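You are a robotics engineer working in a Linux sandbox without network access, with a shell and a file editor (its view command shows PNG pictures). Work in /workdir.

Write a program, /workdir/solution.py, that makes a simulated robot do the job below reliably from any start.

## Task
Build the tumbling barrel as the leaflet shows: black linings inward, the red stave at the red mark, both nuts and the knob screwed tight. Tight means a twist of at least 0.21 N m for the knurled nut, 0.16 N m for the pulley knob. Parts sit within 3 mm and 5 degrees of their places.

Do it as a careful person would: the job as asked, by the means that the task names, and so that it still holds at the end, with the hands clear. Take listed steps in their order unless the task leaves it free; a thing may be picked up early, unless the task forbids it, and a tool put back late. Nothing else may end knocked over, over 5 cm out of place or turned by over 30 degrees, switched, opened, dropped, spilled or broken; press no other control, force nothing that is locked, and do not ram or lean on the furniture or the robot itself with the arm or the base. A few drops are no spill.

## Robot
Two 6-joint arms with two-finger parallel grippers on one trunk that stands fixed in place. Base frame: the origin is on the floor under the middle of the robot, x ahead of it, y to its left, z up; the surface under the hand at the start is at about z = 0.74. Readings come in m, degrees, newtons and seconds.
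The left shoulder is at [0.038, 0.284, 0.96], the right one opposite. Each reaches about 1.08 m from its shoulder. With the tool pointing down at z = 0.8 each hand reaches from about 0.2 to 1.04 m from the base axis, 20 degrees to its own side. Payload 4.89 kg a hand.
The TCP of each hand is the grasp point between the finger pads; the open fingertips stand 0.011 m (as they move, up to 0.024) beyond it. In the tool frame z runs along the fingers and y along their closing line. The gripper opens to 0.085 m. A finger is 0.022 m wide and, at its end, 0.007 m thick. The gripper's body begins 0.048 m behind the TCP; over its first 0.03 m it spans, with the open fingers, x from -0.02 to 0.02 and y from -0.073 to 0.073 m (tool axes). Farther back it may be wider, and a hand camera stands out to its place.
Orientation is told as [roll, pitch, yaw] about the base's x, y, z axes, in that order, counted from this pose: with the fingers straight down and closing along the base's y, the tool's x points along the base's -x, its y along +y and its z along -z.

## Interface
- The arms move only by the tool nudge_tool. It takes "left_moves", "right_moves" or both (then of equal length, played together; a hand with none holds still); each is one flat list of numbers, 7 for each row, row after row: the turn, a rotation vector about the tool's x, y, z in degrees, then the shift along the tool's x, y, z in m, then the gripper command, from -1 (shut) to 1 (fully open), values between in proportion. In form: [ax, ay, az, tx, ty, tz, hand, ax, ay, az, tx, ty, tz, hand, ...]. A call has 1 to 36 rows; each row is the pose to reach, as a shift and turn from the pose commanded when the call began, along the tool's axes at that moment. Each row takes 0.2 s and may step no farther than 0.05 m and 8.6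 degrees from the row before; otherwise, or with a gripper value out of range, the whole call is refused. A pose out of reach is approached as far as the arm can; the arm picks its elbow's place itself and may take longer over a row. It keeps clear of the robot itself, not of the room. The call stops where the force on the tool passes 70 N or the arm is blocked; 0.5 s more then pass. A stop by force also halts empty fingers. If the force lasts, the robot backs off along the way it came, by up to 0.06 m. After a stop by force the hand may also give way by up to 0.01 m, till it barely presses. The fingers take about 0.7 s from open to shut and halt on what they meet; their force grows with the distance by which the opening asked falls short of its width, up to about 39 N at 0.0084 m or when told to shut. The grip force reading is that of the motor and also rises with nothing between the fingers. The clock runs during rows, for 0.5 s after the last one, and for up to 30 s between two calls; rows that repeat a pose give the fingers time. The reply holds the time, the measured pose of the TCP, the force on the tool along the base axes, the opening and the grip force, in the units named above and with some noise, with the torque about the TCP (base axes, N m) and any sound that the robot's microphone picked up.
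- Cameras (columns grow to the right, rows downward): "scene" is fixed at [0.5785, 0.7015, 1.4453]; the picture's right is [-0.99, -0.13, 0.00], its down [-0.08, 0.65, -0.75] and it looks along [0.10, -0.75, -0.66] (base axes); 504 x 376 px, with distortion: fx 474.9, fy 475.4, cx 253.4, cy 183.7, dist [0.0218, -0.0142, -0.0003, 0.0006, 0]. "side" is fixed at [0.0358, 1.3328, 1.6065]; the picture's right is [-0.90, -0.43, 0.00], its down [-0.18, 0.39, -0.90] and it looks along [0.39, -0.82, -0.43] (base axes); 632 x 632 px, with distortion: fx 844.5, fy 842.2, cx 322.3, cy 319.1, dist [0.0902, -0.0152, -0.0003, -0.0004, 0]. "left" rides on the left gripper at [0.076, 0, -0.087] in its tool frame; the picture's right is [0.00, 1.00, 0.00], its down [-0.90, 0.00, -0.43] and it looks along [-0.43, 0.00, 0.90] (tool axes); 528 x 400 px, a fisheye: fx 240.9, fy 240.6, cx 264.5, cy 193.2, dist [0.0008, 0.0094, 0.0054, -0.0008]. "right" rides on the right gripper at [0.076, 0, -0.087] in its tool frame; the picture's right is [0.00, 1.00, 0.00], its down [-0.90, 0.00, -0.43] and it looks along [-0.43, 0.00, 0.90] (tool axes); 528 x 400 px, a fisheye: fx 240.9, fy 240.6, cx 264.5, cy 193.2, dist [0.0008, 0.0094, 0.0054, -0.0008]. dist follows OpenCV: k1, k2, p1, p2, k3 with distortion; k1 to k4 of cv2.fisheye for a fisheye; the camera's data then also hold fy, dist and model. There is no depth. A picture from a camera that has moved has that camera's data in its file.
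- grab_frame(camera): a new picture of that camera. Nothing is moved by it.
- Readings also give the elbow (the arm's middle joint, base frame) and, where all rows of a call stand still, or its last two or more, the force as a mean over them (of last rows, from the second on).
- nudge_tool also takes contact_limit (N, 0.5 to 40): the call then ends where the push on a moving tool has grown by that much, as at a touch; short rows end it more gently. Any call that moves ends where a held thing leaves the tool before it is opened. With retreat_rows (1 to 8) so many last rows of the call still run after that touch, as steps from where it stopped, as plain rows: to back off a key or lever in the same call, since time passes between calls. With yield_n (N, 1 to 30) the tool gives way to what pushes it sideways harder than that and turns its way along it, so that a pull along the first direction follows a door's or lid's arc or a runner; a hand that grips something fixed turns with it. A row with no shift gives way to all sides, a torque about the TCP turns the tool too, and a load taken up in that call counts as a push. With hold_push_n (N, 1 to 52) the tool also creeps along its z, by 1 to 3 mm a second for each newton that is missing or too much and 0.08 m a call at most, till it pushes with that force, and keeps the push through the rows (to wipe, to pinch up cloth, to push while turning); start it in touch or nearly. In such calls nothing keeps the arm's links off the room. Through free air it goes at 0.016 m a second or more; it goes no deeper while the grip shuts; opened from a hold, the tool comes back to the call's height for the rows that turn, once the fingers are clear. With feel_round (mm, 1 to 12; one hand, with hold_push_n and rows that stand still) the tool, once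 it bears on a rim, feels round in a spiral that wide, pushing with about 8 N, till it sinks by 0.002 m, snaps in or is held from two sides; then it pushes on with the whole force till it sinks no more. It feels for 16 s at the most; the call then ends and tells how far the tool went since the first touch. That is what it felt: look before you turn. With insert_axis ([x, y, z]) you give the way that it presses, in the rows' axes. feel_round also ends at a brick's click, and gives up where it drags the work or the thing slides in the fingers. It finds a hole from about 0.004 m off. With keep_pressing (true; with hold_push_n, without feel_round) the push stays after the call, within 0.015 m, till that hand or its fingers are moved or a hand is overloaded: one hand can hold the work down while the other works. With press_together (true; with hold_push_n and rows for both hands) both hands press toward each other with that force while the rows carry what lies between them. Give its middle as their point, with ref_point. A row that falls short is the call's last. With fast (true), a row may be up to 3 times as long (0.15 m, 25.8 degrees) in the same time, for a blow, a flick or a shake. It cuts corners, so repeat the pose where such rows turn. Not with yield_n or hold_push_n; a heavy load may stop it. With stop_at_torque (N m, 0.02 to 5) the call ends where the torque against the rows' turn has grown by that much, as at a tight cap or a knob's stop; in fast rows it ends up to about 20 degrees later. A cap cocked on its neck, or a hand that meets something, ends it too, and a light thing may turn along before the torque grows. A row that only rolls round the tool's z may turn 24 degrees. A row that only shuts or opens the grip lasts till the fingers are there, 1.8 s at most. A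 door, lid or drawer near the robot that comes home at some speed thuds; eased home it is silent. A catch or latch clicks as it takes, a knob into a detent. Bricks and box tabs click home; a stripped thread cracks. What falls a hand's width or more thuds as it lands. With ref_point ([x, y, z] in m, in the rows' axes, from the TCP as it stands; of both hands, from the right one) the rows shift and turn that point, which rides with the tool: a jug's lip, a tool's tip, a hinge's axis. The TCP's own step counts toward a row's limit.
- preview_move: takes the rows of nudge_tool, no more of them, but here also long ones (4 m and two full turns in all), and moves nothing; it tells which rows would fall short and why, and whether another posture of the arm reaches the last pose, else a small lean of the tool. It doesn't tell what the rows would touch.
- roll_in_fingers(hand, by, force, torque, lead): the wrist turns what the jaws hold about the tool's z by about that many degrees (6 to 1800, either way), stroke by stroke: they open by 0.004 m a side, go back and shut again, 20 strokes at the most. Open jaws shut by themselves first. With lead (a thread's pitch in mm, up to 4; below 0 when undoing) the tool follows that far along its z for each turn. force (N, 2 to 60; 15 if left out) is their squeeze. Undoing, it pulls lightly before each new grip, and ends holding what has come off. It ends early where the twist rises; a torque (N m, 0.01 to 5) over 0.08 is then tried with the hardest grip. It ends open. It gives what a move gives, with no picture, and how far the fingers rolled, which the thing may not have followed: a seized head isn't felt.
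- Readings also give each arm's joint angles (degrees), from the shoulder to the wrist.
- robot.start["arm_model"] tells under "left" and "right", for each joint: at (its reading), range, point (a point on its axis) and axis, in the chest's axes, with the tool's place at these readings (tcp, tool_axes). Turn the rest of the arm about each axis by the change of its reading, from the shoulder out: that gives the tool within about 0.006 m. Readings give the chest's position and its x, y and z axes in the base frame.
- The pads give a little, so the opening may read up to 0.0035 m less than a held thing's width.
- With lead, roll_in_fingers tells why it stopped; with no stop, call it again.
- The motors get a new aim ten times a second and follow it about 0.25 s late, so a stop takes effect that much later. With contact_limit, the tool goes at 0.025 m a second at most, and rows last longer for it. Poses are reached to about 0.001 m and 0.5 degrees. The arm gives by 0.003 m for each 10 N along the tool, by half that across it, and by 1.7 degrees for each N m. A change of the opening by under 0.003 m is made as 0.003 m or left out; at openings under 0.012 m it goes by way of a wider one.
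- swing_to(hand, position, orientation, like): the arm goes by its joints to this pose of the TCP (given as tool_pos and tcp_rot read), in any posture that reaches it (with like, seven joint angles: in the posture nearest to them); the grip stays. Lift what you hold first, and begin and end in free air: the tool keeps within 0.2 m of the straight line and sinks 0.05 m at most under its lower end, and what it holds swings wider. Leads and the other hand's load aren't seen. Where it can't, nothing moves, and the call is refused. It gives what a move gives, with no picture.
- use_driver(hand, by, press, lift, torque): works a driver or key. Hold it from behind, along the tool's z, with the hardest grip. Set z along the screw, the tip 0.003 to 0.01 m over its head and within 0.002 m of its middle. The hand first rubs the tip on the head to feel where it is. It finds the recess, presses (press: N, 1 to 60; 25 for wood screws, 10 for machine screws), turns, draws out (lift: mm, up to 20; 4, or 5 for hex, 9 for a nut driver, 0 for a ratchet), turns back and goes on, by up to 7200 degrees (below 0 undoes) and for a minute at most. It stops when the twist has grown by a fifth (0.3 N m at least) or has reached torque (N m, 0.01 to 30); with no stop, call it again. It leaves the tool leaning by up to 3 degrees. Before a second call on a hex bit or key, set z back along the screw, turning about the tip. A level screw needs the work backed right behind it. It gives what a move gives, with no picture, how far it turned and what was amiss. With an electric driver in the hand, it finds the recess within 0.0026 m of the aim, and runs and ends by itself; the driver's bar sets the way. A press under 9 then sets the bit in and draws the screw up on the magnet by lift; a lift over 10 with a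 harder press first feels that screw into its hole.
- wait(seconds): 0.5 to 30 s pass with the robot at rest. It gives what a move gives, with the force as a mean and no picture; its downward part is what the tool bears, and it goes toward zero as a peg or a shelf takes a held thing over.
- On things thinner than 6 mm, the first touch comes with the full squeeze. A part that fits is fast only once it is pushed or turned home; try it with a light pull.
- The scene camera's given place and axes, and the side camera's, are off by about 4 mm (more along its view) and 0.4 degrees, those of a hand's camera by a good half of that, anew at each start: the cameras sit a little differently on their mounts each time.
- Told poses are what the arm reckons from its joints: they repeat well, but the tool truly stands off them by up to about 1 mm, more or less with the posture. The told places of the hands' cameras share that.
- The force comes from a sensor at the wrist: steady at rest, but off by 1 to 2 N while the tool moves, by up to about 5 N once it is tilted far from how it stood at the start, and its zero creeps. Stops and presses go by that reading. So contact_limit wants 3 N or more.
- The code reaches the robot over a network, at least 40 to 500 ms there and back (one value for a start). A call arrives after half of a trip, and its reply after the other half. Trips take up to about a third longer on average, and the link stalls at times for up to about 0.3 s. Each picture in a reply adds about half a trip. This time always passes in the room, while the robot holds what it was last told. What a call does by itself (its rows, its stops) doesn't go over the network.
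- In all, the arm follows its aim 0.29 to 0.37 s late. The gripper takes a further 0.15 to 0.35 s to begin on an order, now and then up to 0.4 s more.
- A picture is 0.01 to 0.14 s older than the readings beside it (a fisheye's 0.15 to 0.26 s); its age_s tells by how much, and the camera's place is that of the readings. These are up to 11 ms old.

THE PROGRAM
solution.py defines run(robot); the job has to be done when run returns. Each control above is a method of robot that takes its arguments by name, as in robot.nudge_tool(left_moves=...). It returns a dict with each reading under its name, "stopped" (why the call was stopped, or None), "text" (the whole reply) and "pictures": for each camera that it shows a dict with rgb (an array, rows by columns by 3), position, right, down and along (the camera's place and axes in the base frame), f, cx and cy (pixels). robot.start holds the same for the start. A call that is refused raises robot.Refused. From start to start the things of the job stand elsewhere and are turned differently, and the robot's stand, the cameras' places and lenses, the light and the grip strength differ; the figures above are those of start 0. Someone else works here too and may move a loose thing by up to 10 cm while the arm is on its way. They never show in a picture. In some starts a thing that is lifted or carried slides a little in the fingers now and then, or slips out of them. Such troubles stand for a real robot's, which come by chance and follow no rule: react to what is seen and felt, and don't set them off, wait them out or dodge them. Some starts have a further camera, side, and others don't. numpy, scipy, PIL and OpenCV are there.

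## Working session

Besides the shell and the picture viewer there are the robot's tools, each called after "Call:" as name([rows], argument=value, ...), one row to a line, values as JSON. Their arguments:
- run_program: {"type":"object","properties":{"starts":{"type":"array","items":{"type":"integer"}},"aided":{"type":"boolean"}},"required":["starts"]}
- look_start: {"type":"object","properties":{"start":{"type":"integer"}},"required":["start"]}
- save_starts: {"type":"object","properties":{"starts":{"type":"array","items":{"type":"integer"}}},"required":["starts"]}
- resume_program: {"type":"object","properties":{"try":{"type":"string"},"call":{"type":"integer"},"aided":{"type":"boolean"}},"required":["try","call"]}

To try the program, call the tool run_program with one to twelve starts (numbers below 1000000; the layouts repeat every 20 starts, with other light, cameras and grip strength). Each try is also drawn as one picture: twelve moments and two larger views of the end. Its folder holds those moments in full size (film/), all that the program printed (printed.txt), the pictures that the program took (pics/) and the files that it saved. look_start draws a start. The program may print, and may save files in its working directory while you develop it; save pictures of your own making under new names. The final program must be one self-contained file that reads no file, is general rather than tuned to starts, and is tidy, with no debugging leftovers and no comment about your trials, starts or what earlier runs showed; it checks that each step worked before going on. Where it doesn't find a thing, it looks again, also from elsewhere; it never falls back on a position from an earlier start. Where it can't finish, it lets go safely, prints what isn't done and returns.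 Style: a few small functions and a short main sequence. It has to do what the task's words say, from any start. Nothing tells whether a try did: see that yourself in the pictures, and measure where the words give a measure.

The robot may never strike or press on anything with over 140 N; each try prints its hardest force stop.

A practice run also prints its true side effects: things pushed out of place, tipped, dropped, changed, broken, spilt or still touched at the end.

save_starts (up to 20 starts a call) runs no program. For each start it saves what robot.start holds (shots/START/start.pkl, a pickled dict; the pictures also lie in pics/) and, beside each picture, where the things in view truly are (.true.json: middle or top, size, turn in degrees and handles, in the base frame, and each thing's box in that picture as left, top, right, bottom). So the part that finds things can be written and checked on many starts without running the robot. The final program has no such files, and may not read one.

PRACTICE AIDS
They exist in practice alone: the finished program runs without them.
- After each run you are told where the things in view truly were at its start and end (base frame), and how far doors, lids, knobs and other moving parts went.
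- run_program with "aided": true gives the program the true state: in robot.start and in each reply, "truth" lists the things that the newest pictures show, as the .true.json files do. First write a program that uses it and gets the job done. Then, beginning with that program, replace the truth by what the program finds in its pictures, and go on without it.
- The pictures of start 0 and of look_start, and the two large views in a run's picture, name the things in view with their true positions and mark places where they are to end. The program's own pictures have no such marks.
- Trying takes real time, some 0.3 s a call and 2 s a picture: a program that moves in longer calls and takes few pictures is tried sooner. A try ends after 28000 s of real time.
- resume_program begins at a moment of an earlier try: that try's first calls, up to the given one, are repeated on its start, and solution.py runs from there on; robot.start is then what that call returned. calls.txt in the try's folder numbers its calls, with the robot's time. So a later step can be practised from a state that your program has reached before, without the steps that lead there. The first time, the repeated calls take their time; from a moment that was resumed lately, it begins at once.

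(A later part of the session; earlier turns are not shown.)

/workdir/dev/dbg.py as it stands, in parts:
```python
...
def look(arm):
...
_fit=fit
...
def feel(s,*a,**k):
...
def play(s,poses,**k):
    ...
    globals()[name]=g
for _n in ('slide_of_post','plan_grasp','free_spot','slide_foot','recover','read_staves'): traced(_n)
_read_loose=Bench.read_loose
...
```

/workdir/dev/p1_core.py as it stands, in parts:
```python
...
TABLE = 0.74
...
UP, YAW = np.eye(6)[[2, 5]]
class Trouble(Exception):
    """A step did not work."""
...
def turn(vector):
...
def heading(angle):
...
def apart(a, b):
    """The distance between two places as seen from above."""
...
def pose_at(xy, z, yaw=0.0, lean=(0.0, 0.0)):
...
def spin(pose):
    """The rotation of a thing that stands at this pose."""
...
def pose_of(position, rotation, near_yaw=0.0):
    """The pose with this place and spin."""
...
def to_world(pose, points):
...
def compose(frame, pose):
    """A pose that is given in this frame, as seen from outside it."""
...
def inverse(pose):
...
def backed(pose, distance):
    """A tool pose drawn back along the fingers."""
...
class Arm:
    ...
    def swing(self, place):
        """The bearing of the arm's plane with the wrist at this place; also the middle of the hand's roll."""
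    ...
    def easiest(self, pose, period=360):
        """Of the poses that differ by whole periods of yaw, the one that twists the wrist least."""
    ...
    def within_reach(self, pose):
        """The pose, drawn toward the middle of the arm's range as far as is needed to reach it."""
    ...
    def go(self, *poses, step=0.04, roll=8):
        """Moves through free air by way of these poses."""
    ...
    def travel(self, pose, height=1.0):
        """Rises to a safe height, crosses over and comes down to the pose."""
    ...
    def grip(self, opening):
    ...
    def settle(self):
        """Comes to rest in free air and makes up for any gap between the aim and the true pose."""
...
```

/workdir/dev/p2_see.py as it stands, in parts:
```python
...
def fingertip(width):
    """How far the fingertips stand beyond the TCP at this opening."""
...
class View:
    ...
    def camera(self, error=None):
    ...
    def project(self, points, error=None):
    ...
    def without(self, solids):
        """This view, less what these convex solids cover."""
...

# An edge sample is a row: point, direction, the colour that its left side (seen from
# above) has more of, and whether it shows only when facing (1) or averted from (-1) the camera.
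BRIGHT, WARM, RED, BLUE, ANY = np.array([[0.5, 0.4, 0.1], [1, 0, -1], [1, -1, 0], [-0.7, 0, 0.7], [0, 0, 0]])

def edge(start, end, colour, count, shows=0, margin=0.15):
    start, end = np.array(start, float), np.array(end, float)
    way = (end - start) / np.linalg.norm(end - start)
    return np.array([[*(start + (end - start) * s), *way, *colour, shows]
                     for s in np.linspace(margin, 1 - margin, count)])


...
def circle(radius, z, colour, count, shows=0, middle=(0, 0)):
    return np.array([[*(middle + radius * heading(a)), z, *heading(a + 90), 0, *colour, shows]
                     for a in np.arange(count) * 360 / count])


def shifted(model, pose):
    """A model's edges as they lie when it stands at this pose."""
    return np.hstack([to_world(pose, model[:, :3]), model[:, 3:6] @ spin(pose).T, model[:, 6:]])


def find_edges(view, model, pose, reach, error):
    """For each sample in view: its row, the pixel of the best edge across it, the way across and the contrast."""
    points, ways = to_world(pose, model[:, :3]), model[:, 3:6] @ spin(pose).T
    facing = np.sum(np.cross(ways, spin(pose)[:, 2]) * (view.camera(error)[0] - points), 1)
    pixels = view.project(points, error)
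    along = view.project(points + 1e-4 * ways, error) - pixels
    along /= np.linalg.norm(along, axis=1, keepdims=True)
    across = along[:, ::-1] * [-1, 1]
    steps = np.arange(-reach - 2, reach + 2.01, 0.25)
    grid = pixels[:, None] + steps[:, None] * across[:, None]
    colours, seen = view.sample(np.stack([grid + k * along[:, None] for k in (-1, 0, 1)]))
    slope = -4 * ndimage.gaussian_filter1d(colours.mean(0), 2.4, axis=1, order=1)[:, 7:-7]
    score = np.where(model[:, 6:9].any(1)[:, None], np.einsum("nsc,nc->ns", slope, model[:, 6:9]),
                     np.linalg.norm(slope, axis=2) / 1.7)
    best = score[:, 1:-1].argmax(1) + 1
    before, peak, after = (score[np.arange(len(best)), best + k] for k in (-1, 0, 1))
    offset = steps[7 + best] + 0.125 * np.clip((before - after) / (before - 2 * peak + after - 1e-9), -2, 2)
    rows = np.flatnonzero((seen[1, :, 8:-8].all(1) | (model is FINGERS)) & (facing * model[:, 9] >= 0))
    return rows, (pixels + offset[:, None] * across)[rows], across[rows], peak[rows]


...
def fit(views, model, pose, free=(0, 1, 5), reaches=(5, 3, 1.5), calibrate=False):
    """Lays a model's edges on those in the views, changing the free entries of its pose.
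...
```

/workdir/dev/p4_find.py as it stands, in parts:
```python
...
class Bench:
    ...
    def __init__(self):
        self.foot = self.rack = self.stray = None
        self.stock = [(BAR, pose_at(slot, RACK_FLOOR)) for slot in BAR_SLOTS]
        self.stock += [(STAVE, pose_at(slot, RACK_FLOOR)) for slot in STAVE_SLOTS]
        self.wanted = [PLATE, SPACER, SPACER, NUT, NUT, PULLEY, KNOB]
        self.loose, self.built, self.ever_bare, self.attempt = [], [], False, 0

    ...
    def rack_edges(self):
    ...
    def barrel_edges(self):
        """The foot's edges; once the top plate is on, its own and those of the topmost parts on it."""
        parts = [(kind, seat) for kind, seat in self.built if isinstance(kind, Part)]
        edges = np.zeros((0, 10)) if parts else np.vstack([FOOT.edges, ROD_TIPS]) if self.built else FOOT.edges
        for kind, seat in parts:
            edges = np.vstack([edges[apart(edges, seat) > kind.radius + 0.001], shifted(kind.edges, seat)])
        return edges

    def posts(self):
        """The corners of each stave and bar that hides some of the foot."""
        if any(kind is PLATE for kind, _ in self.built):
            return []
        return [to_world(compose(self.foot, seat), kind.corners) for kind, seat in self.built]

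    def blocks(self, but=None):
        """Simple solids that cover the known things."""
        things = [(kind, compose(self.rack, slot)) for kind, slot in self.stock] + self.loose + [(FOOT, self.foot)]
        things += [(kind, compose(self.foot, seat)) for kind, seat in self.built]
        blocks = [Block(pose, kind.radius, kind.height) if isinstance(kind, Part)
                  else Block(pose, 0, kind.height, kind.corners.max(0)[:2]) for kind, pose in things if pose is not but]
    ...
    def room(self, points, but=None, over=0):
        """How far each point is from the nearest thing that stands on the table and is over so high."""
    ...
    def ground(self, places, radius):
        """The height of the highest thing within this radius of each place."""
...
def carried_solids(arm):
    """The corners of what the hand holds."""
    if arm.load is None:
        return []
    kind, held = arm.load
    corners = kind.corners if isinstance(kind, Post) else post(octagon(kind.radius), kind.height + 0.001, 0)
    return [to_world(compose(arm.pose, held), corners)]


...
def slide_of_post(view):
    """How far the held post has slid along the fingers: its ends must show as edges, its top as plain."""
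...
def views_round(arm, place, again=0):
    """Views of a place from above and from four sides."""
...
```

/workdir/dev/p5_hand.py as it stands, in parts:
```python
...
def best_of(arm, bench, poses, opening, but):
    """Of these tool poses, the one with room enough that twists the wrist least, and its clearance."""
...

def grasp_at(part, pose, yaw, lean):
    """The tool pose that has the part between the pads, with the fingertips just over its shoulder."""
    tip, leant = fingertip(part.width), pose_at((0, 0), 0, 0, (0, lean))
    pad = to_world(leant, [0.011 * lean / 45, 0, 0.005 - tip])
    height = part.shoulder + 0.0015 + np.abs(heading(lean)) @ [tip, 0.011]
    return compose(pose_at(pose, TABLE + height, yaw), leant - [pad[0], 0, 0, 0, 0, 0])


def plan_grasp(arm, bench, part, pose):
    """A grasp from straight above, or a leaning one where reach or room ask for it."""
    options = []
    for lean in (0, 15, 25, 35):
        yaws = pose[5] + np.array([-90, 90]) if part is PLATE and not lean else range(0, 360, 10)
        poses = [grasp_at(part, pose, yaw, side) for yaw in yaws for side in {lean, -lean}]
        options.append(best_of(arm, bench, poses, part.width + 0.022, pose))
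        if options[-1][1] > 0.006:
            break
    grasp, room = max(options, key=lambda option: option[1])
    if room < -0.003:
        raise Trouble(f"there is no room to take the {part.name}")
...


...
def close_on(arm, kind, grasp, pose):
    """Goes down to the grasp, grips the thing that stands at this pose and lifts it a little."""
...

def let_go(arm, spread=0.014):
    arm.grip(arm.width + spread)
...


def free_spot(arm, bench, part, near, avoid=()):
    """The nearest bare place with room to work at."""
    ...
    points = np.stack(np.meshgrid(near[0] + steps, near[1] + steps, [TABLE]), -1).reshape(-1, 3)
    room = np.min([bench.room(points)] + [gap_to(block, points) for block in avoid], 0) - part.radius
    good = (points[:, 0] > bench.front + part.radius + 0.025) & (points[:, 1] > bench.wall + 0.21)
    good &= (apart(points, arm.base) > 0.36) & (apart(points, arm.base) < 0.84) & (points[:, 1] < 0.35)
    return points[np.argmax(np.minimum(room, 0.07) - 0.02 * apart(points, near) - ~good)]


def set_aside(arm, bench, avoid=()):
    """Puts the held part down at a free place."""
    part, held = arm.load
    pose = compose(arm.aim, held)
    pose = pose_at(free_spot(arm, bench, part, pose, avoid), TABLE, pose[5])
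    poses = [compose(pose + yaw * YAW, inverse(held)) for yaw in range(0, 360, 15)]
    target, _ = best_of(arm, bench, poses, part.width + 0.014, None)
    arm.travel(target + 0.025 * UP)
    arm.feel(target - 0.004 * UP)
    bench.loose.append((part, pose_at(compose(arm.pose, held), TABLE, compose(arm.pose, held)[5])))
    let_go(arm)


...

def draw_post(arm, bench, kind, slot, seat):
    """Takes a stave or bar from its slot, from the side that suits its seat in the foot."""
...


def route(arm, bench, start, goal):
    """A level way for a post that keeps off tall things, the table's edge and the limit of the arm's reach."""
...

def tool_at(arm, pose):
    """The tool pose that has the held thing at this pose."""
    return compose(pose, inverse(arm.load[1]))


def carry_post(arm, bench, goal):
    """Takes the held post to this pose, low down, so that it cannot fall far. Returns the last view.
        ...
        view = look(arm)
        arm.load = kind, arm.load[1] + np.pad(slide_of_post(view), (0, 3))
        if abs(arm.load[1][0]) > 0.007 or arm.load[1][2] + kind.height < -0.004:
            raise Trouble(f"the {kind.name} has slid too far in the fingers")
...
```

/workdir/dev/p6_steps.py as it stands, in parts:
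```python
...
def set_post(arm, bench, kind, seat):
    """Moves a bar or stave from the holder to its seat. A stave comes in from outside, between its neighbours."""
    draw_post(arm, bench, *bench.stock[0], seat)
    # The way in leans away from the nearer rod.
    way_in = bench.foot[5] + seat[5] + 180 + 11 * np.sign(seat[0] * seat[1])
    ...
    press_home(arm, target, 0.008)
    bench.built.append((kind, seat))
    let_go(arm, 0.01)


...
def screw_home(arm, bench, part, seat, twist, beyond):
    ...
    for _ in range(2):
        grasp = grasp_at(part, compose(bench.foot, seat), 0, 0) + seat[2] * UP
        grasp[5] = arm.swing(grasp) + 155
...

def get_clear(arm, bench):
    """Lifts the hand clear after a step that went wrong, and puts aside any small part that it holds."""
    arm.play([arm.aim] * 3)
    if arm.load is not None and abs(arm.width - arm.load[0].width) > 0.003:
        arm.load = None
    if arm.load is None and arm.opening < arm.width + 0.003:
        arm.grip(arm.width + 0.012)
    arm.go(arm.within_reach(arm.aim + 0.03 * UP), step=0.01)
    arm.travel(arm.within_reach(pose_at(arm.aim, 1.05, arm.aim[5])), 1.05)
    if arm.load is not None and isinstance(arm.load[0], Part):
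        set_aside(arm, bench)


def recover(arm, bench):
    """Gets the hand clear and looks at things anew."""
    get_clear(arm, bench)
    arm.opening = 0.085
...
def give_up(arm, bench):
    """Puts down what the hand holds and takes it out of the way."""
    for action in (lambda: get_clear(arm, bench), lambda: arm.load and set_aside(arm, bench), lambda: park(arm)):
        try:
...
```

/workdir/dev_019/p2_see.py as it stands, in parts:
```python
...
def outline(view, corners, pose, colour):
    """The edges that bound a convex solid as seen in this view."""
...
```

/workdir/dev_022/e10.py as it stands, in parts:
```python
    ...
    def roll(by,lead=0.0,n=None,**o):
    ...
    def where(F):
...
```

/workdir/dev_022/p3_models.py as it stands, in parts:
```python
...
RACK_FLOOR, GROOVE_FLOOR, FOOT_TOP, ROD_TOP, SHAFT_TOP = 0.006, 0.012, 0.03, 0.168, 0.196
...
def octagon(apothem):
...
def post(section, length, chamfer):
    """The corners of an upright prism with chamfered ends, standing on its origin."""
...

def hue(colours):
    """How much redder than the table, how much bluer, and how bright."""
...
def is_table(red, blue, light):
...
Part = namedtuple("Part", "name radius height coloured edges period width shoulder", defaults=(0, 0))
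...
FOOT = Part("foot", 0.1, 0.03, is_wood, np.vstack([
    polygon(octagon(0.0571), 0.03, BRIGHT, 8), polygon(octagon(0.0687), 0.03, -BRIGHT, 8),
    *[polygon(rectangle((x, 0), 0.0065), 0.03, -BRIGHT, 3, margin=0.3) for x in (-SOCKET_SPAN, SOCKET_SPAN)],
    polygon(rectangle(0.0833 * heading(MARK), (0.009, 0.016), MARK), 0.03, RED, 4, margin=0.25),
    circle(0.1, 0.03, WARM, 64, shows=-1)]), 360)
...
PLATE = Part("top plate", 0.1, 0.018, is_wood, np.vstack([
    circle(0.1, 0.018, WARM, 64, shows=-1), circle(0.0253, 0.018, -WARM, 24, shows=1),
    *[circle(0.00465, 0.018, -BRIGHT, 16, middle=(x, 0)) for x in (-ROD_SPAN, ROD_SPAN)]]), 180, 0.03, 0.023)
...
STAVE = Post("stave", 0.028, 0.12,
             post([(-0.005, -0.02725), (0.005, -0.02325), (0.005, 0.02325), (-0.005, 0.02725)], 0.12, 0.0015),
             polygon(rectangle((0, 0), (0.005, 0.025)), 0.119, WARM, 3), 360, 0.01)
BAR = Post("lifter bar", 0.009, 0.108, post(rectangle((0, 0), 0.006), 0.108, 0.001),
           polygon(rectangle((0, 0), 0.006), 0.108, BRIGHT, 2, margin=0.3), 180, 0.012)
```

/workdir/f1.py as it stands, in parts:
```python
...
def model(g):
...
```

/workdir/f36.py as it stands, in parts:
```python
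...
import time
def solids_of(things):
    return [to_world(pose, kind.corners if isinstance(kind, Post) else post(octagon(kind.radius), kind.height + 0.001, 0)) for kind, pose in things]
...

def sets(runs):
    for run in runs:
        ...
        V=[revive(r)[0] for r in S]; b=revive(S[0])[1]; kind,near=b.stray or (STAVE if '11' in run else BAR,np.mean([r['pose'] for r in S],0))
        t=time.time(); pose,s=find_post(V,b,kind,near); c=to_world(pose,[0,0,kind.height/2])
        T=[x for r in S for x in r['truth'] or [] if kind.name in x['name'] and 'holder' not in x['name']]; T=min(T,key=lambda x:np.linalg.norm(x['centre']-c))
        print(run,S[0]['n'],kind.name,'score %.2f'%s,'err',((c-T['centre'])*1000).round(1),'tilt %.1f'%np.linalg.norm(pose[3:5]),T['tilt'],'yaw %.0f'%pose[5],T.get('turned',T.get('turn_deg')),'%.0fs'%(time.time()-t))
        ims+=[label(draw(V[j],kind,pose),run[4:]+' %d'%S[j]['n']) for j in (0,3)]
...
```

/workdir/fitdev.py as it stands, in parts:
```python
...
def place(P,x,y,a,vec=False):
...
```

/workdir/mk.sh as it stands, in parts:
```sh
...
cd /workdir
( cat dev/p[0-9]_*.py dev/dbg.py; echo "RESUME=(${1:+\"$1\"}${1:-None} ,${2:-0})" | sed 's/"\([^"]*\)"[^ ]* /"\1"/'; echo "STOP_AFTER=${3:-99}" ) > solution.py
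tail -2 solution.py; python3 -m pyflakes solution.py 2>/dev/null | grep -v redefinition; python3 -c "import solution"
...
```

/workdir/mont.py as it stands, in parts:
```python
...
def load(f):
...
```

View /workdir/v/a.png

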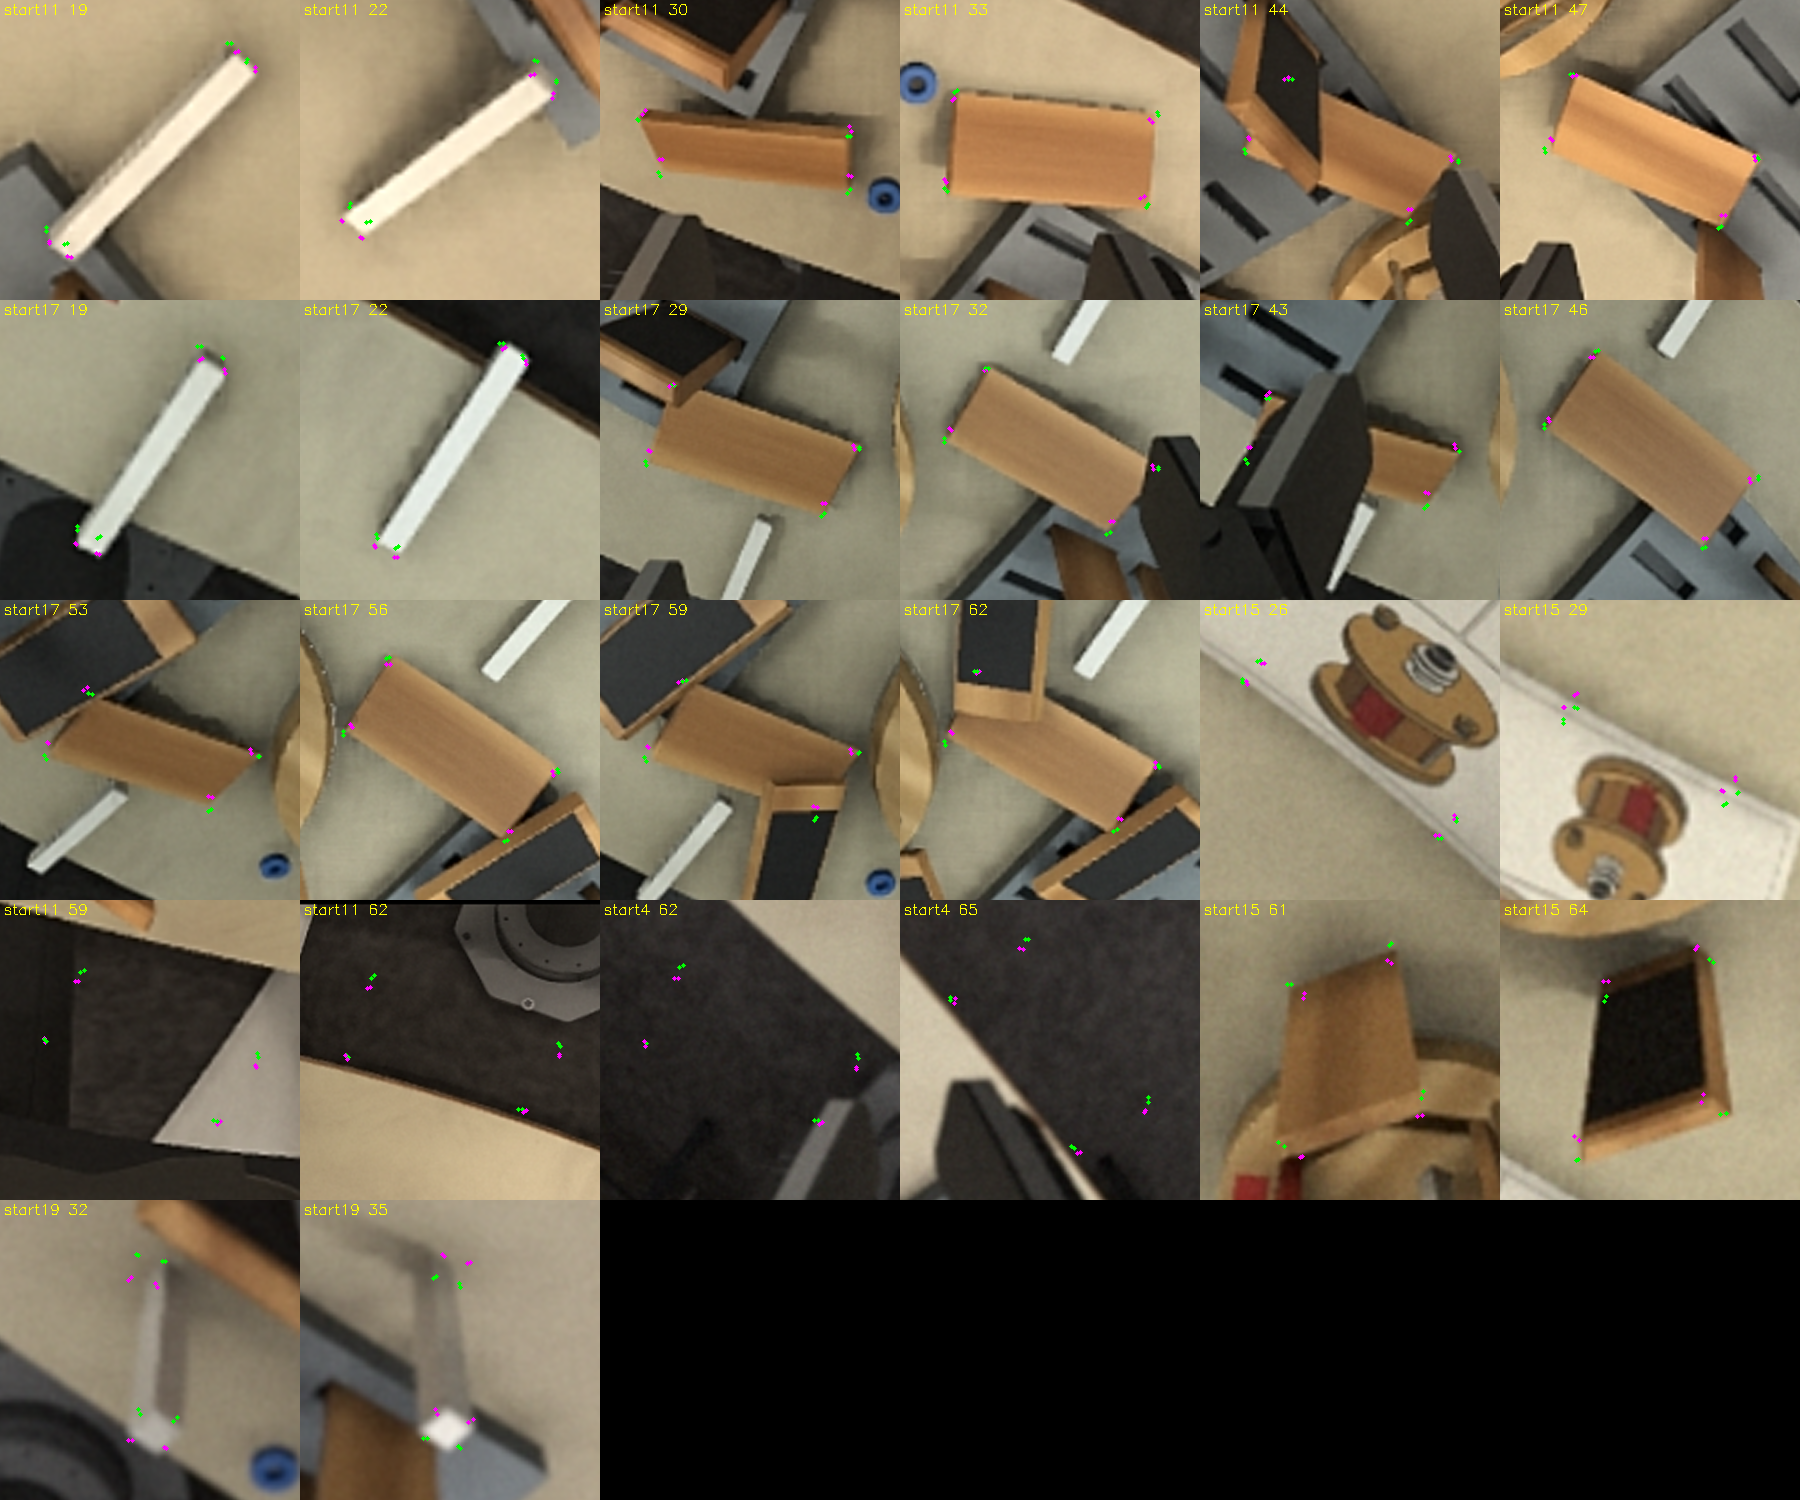

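```bash
cd /workdir; python3 - <<'E'
def sub(p,a,b):
    s=open(p).read(); assert s.count(a)==1,(p,a,s.count(a)); open(p,'w').write(s.replace(a,b))
P='dev/p2_see.py'
sub(P,'''# An edge sample is a row: point, direction, the colour that its left side (seen from
# above) has more of, and whether it shows only when facing (1) or averted from (-1) the camera.
''','''# An edge sample is a row: point, direction, the colour that its left side (seen from above) has
# more of, and the side from which it shows: its right (1), its left (-1) or any (0), as a vector.
''')
sub(P,"*way, *colour, shows]\n","*way, *colour, *(shows * np.cross(way, UP[:3]))]\n")
sub(P,"*heading(a + 90), 0, *colour, shows]","*heading(a + 90), 0, *colour, *(shows * heading(a)), 0]")
sub(P,"model[:, 3:6] @ spin(pose).T, model[:, 6:]])","model[:, 3:6] @ spin(pose).T, model[:, 6:9], model[:, 9:] @ spin(pose).T])")
sub(P,"facing = np.sum(np.cross(ways, spin(pose)[:, 2]) * (view.camera(error)[0] - points), 1)","facing = np.sum(model[:, 9:] @ spin(pose).T * (view.camera(error)[0] - points), 1)")
sub(P,"(facing * model[:, 9] >= 0)","(facing >= 0)")
P='dev/p3_models.py'
sub(P,'''def hue(colours):''','''def outline(corners):
    """The edges of a post's faces, each to be seen only from in front of its face."""
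    low, high = np.split(corners[4:12], 2)
    low, high = low - 0.5 * corners[4, 2] * UP[:3], high + 0.5 * corners[4, 2] * UP[:3]
    faces = [high, low[::-1]] + [np.array([low[i - 1], high[i - 1], high[i], low[i]]) for i in range(4)]
    rows = []
    for face in faces:
        normal = np.cross(face[1] - face[0], face[2] - face[1])
        normal *= np.sign(normal @ (face[0] - corners.mean(0))) / np.linalg.norm(normal)
        for a, b in zip(face, np.roll(face, 1, 0)):
            rows += [[*row[:9], *normal] for row in edge(a, b, ANY, 2 + int(np.linalg.norm(b - a) / 0.02), margin=0.2)]
    return np.array(rows)


def corners_of(kind, pose):
    """The corners of a convex solid that covers a thing."""
    return to_world(pose, kind.corners if isinstance(kind, Post) else post(octagon(kind.radius), kind.height + 0.001, 0))


def hue(colours):''')
P='dev/p4_find.py'
sub(P,"np.zeros((0, 10)) if parts","np.zeros((0, 12)) if parts")
sub(P,'''    def posts(self):
        """The corners of each stave and bar that hides some of the foot."""
        if any(kind is PLATE for kind, _ in self.built):
            return []
        return [to_world(compose(self.foot, seat), kind.corners) for kind, seat in self.built]

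    def blocks(self, but=None):
        """Simple solids that cover the known things."""
        things = [(kind, compose(self.rack, slot)) for kind, slot in self.stock] + self.loose + [(FOOT, self.foot)]
        things += [(kind, compose(self.foot, seat)) for kind, seat in self.built]
''','''    def things(self):
        """The kind and pose of the foot and of all that belongs on it."""
        things = [(kind, compose(self.rack, slot)) for kind, slot in self.stock] + self.loose + [(FOOT, self.foot)]
        return things + [(kind, compose(self.foot, seat)) for kind, seat in self.built]

    def posts(self):
        """The corners of each stave and bar that may hide something, as long as the top plate is not on."""
        return [corners_of(*thing) for thing in self.things() if isinstance(thing[0], Post) and PLATE in self.wanted]

    def blocks(self, but=None):
        """Simple solids that cover the known things."""
        things = self.things()
''')
sub(P,'''    if arm.load is None:
        return []
    kind, held = arm.load
    corners = kind.corners if isinstance(kind, Post) else post(octagon(kind.radius), kind.height + 0.001, 0)
    return [to_world(compose(arm.pose, held), corners)]
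''','''    return [] if arm.load is None else [corners_of(arm.load[0], compose(arm.pose, arm.load[1]))]
''')
open(P,'a').write('''

def likeness(view, bench, kind):
    """How well each pixel suits a post's plain faces, and how well a stave's lining or a bar's shaded sides."""
    red, blue, light = hue(cv2.GaussianBlur(view.rgb, (0, 0), 0.7))
    if kind is STAVE:
        unexplained = view.without([corners_of(*thing) for thing in bench.things()]).clear
        suits = (red - blue > 0.18) * (light > 0.1) * np.where(unexplained, 1, 0.55), (red - blue < 0.3) & (light < 0.3)
    else:
        white = (blue - red > 0.04) & (blue - red < 0.25) & (light > 0.45)
        suits = white & (light > 1), np.maximum(0.65 * white, 0.45 * is_table(red, blue, light))
    return cv2.GaussianBlur(np.float32((2 * np.dstack(suits) - 1) * view.clear[..., None]), (0, 0), 1.2)


def guess_post(views, bench, kind, near, tilt):
    """Poses with about this tilt at which a post covers most of its colours: random ones, improved by trial."""
    random, half = np.random.default_rng(0), np.ptp(kind.corners, axis=0) / 2
    normals = np.eye(3)[random.choice(3, 200, p=1 / half / np.sum(1 / half))] * random.choice([-1, 1], (200, 1))
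    points = np.where(normals, normals, random.uniform(-1, 1, (200, 3))) * half
    maps = [likeness(view, bench, kind) for view in views]

    def cover(middles, turns, count):
        places, outward = middles[:, None] + points[:count] @ turns.swapaxes(1, 2), normals[:count] @ turns.swapaxes(1, 2)
        second = normals[:count, 0] > 0 if kind is STAVE else outward[..., 2] < 0.6
        total = 0
        for view, suits in zip(views, maps):
            rays = view.camera()[0] - places
            size = np.maximum(np.sum(outward * rays, -1), 0) / np.linalg.norm(rays, axis=-1)
            found = cv2.remap(suits, np.float32(view.project(places)), None, cv2.INTER_LINEAR)
            total += np.mean(size * np.where(second, found[..., 1], found[..., 0]), 1)
        lowest = middles[:, 2] - np.abs(turns[:, 2]) @ half - TABLE
        astray = (middles[:, 0] < bench.front) | (bench.room(middles, over=np.inf) < 0.02)
        return total - astray - 100 * np.abs(lowest - np.clip(lowest, 0, FOOT_TOP))

    angles = random.uniform(0, 360, 15000), tilt * random.choice([-1, 1, -0.87, 0.87], 15000)
    turns = Rotation.from_euler("ZY", np.transpose(angles), degrees=True).as_matrix()
    middles = np.insert(random.normal(near[:2], 0.02 + tilt / 1500, (15000, 2)), 2, TABLE + np.abs(turns[:, 2]) @ half, 1)
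    middles[::2, 2] += bench.ground(middles[::2], 0.001)
    scores = cover(middles, turns, 40)
    for keep, spread in zip(np.linspace(100, 30, 16).astype(int), np.geomspace(1, 0.15, 16)):
        best = np.argsort(-scores)[:keep]
        change = random.normal(0, spread, (16, keep, 6)) * random.integers(0, 2, (16, keep, 6)) * (10, 10, 10, 10, 10, 20)
        change[:2] = [[0 * YAW], [180 * YAW]]
        middles = (middles[best] + change[..., :3] / 1000).reshape(-1, 3)
        turns = np.tile(turns[best], (16, 1, 1)) @ turn(change[..., 3:].reshape(-1, 3))
        scores = cover(middles, turns, 200)
        kept = scores.reshape(16, keep).argmax(0) * keep + np.arange(keep)
        middles, turns, scores = middles[kept], turns[kept], scores[kept]
    order = np.argsort(-scores)
    for rank, i in enumerate(order):
        if scores[i] > 0 and np.all(apart(middles[order[:rank]], middles[i]) > 0.015):
            axes = turns[i] @ turn([180 * (turns[i][2, 2] < 0), 0, 0])
            yield pose_of(middles[i] - half[2] * axes[:, 2], axes)


def find_post(views, bench, kind, near):
    """The pose of a stave or bar that stands or lies about this place; None if it is not to be seen."""
    views = [view.without(bench.posts()) for view in views]
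    fits = [fit(views, outline(kind.corners), pose, range(6), (4, 3, 2, 1.5, 1.5))
            for tilt in (0, 90) for pose in guess_post(views, bench, kind, near, tilt)]
    pose, match = max(fits, key=lambda found: found[1], default=(None, 0))
    return pose if match > 0.35 else None
''')
E
python3 - <<'E'
s=open('/workdir/f36.py').read()
a=s.index('def solids_of'); b=s.index('def sets')
s=s[:a]+'''_fit=fit; FITS=[]
import off
def fit2(*a,**k):
    r=_fit(*a,**k); FITS.append(r); return r
off.fit=fit2
'''+s[b:]
s=s.replace("pose,s=find_post(V,b,kind,near);","b.__dict__.update({k:v for k,v in pickle.load(open(f'runs/{run}/dev.pkl','rb'))['states'][3]['bench'].items() if k=='to_tall'}); FITS.clear(); find_post(V,b,kind,near); F=sorted(FITS,key=lambda f:-f[1]); pose,s=F[0];")
s=s.replace("'%.0fs'%(time.time()-t))","'%.0fs'%(time.time()-t),len(F),['%.2f@%d'%(m,1000*apart(to_world(p,[0,0,kind.height/2]),c)) for p,m in F[1:4]])").replace(",T.get('turned',T.get('turn_deg'))","")
open('/workdir/f36.py','w').write(s)
E
python3 f36.py 027_start11 027_start17 026_start15 026_start11 028_start4 028_start15 028_start19
```

```text
027_start11 19 lifter bar score 0.84 err [-0.8  0.2  1.8] tilt 76.5 77 yaw 181 4s 2 ['0.38@2']
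027_start11 30 stave score 0.81 err [-0.8  0.6  1. ] tilt 90.0 90 yaw 79 4s 2 ['0.30@15']
027_start11 44 stave score 0.80 err [-0.4  1.1  0.8] tilt 89.8 90 yaw -73 4s 2 ['0.80@0']
027_start17 19 lifter bar score 0.75 err [ 0.4 -0.2  1.3] tilt 90.0 90 yaw -3 3s 1 []
027_start17 29 stave score 0.74 err [-0.1  0.9  1.8] tilt 76.1 75 yaw 88 4s 2 ['0.72@0']
027_start17 43 stave score 0.56 err [0.2 0.1 2.6] tilt 75.8 75 yaw 90 5s 4 ['0.31@172', '0.30@149', '0.22@173']
027_start17 53 stave score 0.69 err [0.1 0.2 1.3] tilt 79.5 78 yaw 95 4s 2 ['0.68@0']
027_start17 59 stave score 0.64 err [0.2 0.4 2.3] tilt 81.8 78 yaw 95 4s 2 ['0.61@0']
026_start15 26 lifter bar score 0.49 err [0.9 3.3 1.8] tilt 2.0 0 yaw 32 6s 9 ['0.43@167', '0.37@153', '0.36@149']
026_start11 59 stave score 0.62 err [-0.2 -0.2  4.2] tilt 1.5 0 yaw -21 4s 2 ['0.21@52']
028_start4 62 stave score 0.60 err [ 0.3  0.2 -0.4] tilt 0.1 0 yaw -15 6s 9 ['0.40@127', '0.37@122', '0.22@161']
028_start15 61 stave score 0.82 err [-0.1 -0.2 -0.4] tilt 0.4 0 yaw -126 4s 2 ['0.19@93']
028_start19 32 lifter bar score 0.80 err [-0.3 -0.3  1. ] tilt 0.3 0 yaw -0 4s 2 ['0.19@398']
```

```bash
cd /workdir; python3 - <<'E'
def sub(p,a,b):
    s=open(p).read(); assert s.count(a)==1,(p,a,s.count(a)); open(p,'w').write(s.replace(a,b))
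P='dev/p4_find.py'
sub(P,'''        white = (blue - red > 0.04) & (blue - red < 0.25) & (light > 0.45)
''','''        white = (blue - red > 0.04) & (blue - red < 0.25) & (light > 0.45)
        white &= cv2.blur(np.float32(white), (45, 45)) < 0.45
''')
sub(P,'''    fits = [fit(views, outline(kind.corners), pose, range(6), (4, 3, 2, 1.5, 1.5))
            for tilt in (0, 90) for pose in guess_post(views, bench, kind, near, tilt)]''','''    fits = [fit(views, outline(kind.corners), pose + roll * YAW, range(6), (4, 3, 2, 1.5, 1.5))
            for tilt in (0, 90) for pose in guess_post(views, bench, kind, near, tilt)
            for roll in ((0, 30, 60) if kind is BAR else (0,))]''')
E
python3 f36.py 027_start11 027_start17 026_start15 028_start19 | grep bar
```

```text
027_start11 19 lifter bar score 0.84 err [-0.8  0.2  1.8] tilt 76.5 77 yaw 181 5s 6 ['0.84@0', '0.84@0', '0.41@5']
027_start17 19 lifter bar score 0.76 err [ 0.4 -0.2  1.3] tilt 90.0 90 yaw -3 4s 3 ['0.75@0', '0.75@0']
026_start15 26 lifter bar score 0.90 err [-0.  -0.2  0.7] tilt 0.4 0 yaw 79 4s 3 ['0.90@0', '0.49@3']
028_start19 32 lifter bar score 0.80 err [-0.3 -0.3  1. ] tilt 0.3 0 yaw 90 4s 3 ['0.80@0', '0.80@0']
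```

View /workdir/v/a.png

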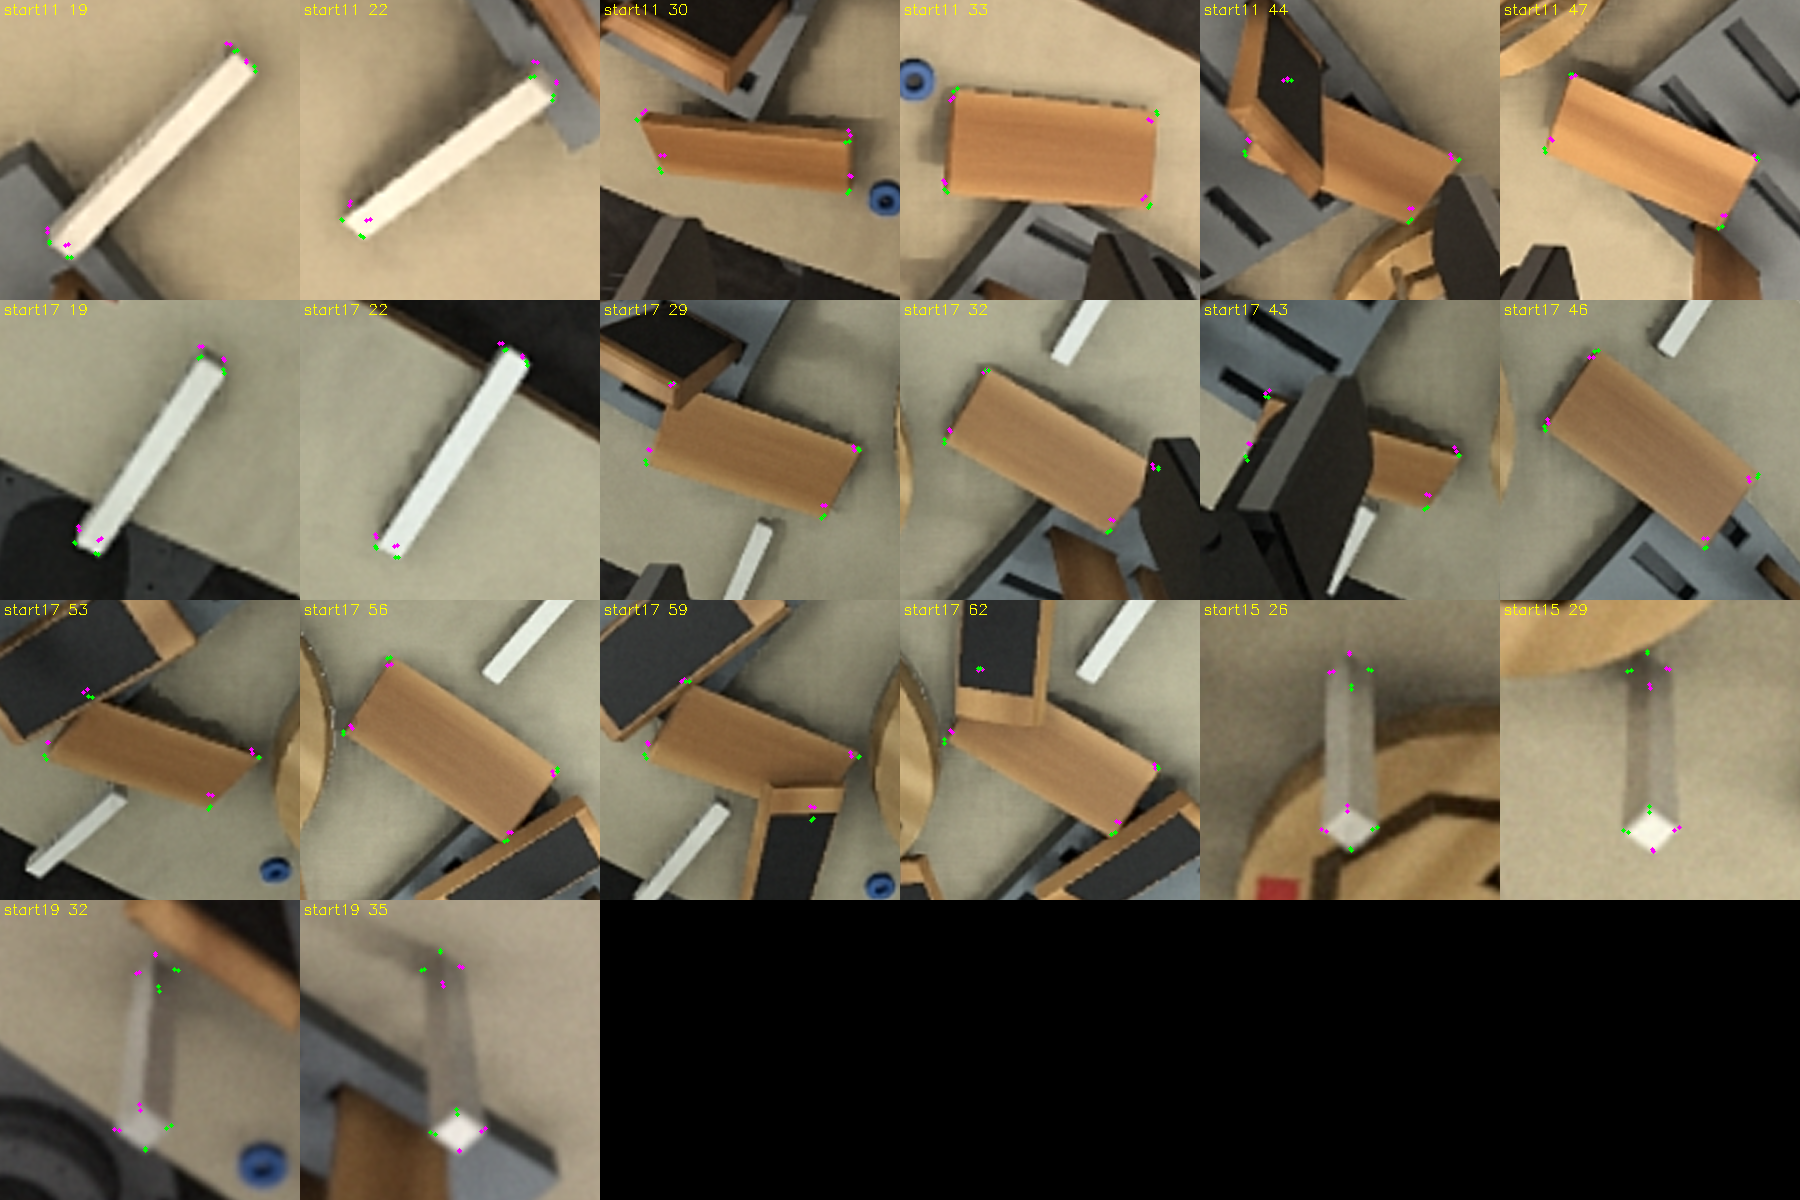

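```bash
cd /workdir; python3 - <<'E'
def sub(p,a,b):
    s=open(p).read(); assert s.count(a)==1,(p,a,s.count(a)); open(p,'w').write(s.replace(a,b))
P='dev/p1_core.py'
s=open(P).read().replace('roll=8','roll=7'); open(P,'w').write(s)
P='dev/p4_find.py'
sub(P,"self.foot = self.rack = self.stray = None","self.foot = self.rack = self.stray = self.last_held = None")
sub(P,'''    return pose if match > 0.35 else None
''','''    if match < 0.42:
        return None
    if np.linalg.norm(pose[3:5]) < 3:
        pose = pose_at(to_world(pose, kind.height / 2 * UP[:3]), pose[2], pose[5])
    lowest = corners_of(kind, pose)[:, 2].min() - TABLE
    return pose - lowest * (lowest < 0.0045) * UP
''')
P='dev/p5_hand.py'
sub(P,'''def grasp_at(part, pose, yaw, lean):
    """The tool pose that has the part between the pads, with the fingertips just over its shoulder."""
    tip, leant = fingertip(part.width), pose_at((0, 0), 0, 0, (0, lean))
    pad = to_world(leant, [0.011 * lean / 45, 0, 0.005 - tip])
    height = part.shoulder + 0.0015 + np.abs(heading(lean)) @ [tip, 0.011]
    return compose(pose_at(pose, TABLE + height, yaw), leant - [pad[0], 0, 0, 0, 0, 0])
''','''def grasp_at(part, pose, yaw, lean):
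    """The tool pose that has the part between the pads, with the fingertips just over its shoulder."""
    tip = fingertip(part.width)
    pad = turn([0, lean, 0]) @ [0.011 * lean / 45, 0, 0.005 - tip]
    height = part.shoulder + 0.0015 + np.abs(heading(lean)) @ [tip, 0.011]
    return compose(pose + yaw * YAW, pose_at((-pad[0], 0), height, 0, (0, lean)))
''')
sub(P,"yaws = pose[5] + np.array([-90, 90]) if part is PLATE and not lean else range(0, 360, 10)","yaws = (-90, 90) if part is PLATE and not lean else range(0, 360, 10)")
sub(P,'''    good = (points[:, 0] > bench.front + part.radius + 0.025) & (points[:, 1] > bench.wall + 0.21)
    good &= (apart(points, arm.base) > 0.36) & (apart(points, arm.base) < 0.84) & (points[:, 1] < 0.35)
''','''    good = (points[:, 0] > bench.front + radius + 0.025) & (points[:, 1] > bench.wall + 0.21)
    good &= (apart(points, arm.base) > 0.36) & (apart(points, arm.base) < 0.84) & (arm.inward * points[:, 1] < 0.35)
''')
sub(P,"def free_spot(arm, bench, part, near, avoid=()):","def free_spot(arm, bench, radius, near, avoid=()):")
sub(P,"for block in avoid], 0) - part.radius","for block in avoid], 0) - radius")
sub(P,'''    """Puts the held part down at a free place."""
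    part, held = arm.load
    pose = compose(arm.aim, held)
    pose = pose_at(free_spot(arm, bench, part, pose, avoid), TABLE, pose[5])
    poses = [compose(pose + yaw * YAW, inverse(held)) for yaw in range(0, 360, 15)]
    target, _ = best_of(arm, bench, poses, part.width + 0.014, None)
    arm.travel(target + 0.025 * UP)
    arm.feel(target - 0.004 * UP)
    bench.loose.append((part, pose_at(compose(arm.pose, held), TABLE, compose(arm.pose, held)[5])))
    let_go(arm)
''','''    """Puts the held thing down at a free place, upright."""
    kind, held = arm.load
    spot = free_spot(arm, bench, kind.radius if isinstance(kind, Part) else 0.06, arm.aim, avoid)
    poses = [tool_at(arm, pose_at(spot, TABLE, yaw)) for yaw in range(0, 360, 15)]
    target, _ = best_of(arm, bench, poses, kind.width + 0.014, None)
    arm.travel(target + 0.035 * UP, 1.0 if isinstance(kind, Part) else 1.05)
    arm.settle()
    arm.feel(target - 0.006 * UP, limit=4)
    bench.last_held = pose_at(spot, TABLE, compose(arm.pose, held)[5])
    if kind in bench.wanted:
        bench.loose.append((kind, bench.last_held))
    let_go(arm)
'''.replace("if kind in bench.wanted:","if any(kind is part for part in bench.wanted):"))
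s=open(P).read()
a=s.index('def draw_post'); b=s.index('def route')
s=s[:a]+'''def top_grasp(arm, bench, kind, pose, seat):
    """The tool pose that takes a post by its top, from a side that suits its seat in the foot."""
    grips = [pose_at((0, 0), kind.height - 0.011, side) for side in (-90, 90)]
    goals = [arm.easiest(compose(compose(bench.foot, seat), grip)) for grip in grips]
    poses = [compose(pose, grip) for grip, goal in zip(grips, goals) if abs(goal[5] - arm.swing(goal)) < 125 or kind is BAR]
    arm.opening = kind.width + 0.016
    return best_of(arm, bench, poses, arm.opening, pose)[0]


def draw_post(arm, bench, seat):
    """Takes the next stave or bar from its slot."""
    kind, slot = bench.stock[0]
    pose = compose(bench.rack, slot)
    grasp = top_grasp(arm, bench, kind, pose, seat)
    arm.travel(arm.within_reach(grasp + 0.073 * UP), 0.96)
    rack, match = fit([look(arm)], bench.rack_edges(), bench.rack)
    if match < 0.25 or apart(rack, bench.rack) > 0.003:
        raise Trouble("the stave holder is no longer where it was")
    bench.stock, bench.stray, bench.last_held = bench.stock[1:], kind, pose
    close_on(arm, kind, grasp, pose)


def pick_fallen(arm, bench, kind, pose):
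    """Takes a lying post by its sides: at a lean, so that it can be stood up, or else to be laid elsewhere."""
    lying = Part(kind.name, 0.06, 0.012, None, None, 360, 0.053 if kind is STAVE else kind.width)
    middle, options = compose(pose, kind.height / 2 * UP), []
    sides = [compose(middle, pose_at((0, 0), 0, yaw)) for yaw in range(0, 360, 180 if kind is STAVE else 90)]
    under = compose(max(sides, key=lambda side: spin(side)[2, 0]), pose_at((-kind.width / 2, 0), 0, 0, (0, 90)))
    for lean in (45, 30, 0):
        for end in (under, under + 180 * YAW):
            grasps = [grasp_at(lying, compose(end, pose_at((along, 0), 0)), 0, lean) for along in (0.015, 0.035, -0.005)]
            standing = compose(end, pose_at((-kind.height / 2, 0), kind.width / 2, 0, (0, 90)))
            options.append((*best_of(arm, bench, grasps, lying.width + 0.018, None), standing if lean else end))
        if max(room for _, room, _ in options) > 0.002:
            break
    grasp, room, frame = max(options, key=lambda option: option[1])
    if room < -0.008:
        raise Trouble(f"there is no room to take the {kind.name}")
    arm.opening = lying.width + 0.018
    arm.travel(backed(grasp, 0.06))
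    close_on(arm, lying, grasp, frame)


def retake_post(arm, bench, seat):
    """Finds the post that was dropped or put aside and takes it by its top. A fallen one is stood up first."""
    kind, misses = bench.stray, 0
    for again in range(6):
        near = bench.last_held + pose_at(0.1 * (misses > 1) * heading(120 * misses), 0)
        pose = find_post(views_round(arm, near, again), bench, kind, near)
        if pose is None:
            misses += 1
            continue
        bench.last_held, misses = compose(pose, kind.height / 2 * UP), 0
        if np.linalg.norm(pose[3:5]) < 40:
            grasp = top_grasp(arm, bench, kind, pose, seat)
            arm.travel(arm.within_reach(backed(grasp, 0.06)))
            return close_on(arm, kind, grasp, pose)
        pick_fallen(arm, bench, kind, pose)
        set_aside(arm, bench)
    raise Trouble(f"the {kind.name} is not to be seen standing")


'''+s[b:]
s=s.replace('''def tool_at(arm, pose):
    """The tool pose that has the held thing at this pose."""
    return compose(pose, inverse(arm.load[1]))


''','')
s=s.replace('''def let_go(arm''','''def tool_at(arm, pose):
    """The tool pose that has the held thing at this pose."""
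    return compose(pose, inverse(arm.load[1]))


def let_go(arm''')
open(P,'w').write(s)
sub(P,'''        arm.load = kind, arm.load[1] + np.pad(slide_of_post(view), (0, 3))
        if abs(arm.load[1][0]) > 0.007 or arm.load[1][2] + kind.height < -0.004:''','''        arm.load = kind, arm.load[1] + slide_of_post(view) * UP
        if arm.load[1][2] + kind.height < -0.013:''')
sub(P,'''    kind, held = arm.load
    poses = [arm.easiest(compose(compose(bench.foot, seat + yaw * YAW), inverse(held))) for yaw in range(0, 360, kind.period)]
''','''    poses = [arm.easiest(tool_at(arm, compose(bench.foot, seat + yaw * YAW))) for yaw in range(0, 360, arm.load[0].period)]
''')
P='dev/p6_steps.py'
sub(P,"    draw_post(arm, bench, *bench.stock[0], seat)\n","    (draw_post if bench.stray is None else retake_post)(arm, bench, seat)\n")
sub(P,'''    bench.built.append((kind, seat))
    let_go(arm, 0.01)''','''    bench.built.append((kind, seat))
    bench.stray = None
    let_go(arm, 0.01)''')
sub(P,"grasp = grasp_at(part, compose(bench.foot, seat), 0, 0) + seat[2] * UP","grasp = grasp_at(part, compose(bench.foot, seat), 0, 0)")
s=open(P).read()
a=s.index('def get_clear'); b=s.index('def recover')
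s=s[:a]+'''def get_clear(arm, bench):
    """Lifts the hand clear after a step that went wrong, and puts aside anything that it still holds."""
    load, arm.load = arm.load, None
    arm.play([arm.aim] * 3)
    if load is not None:
        bench.last_held = compose(arm.pose, load[1])
        arm.load = load if abs(arm.width - load[0].width) < 0.004 else None
    if arm.load is None and arm.opening < arm.width + 0.003 and arm.width > 0.003:
        arm.grip(arm.width + 0.012)
    arm.go(arm.within_reach(arm.aim + 0.03 * UP), step=0.01)
    arm.go(arm.within_reach(arm.aim + (1.05 - arm.aim[2]) * UP))
    if arm.load is not None:
        set_aside(arm, bench)


'''+s[b:]
s=s.replace("lambda: arm.load and set_aside(arm, bench), ","")
open(P,'w').write(s)
sub('dev/dbg.py',"('slide_of_post','plan_grasp',","('find_post','top_grasp','pick_fallen','set_aside','plan_grasp',")
E
sed -n '/^def top_grasp/,/^def draw_post/p' dev/p5_hand.py | head -3; grep -n "compose(bench.rack, slot)" dev/p4_find.py
```

```text
def top_grasp(arm, bench, kind, pose, seat):
    """The tool pose that takes a post by its top, from a side that suits its seat in the foot."""
    grips = [pose_at((0, 0), kind.height - 0.011, side) for side in (-90, 90)]
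246:        points = to_world(compose(bench.rack, slot), [(x, y, z) for y in np.linspace(-0.015, 0.015, 7)])
250:    slots[1:] = sorted(slots[1:], key=lambda slot: apart(compose(bench.rack, slot), bench.foot))
```

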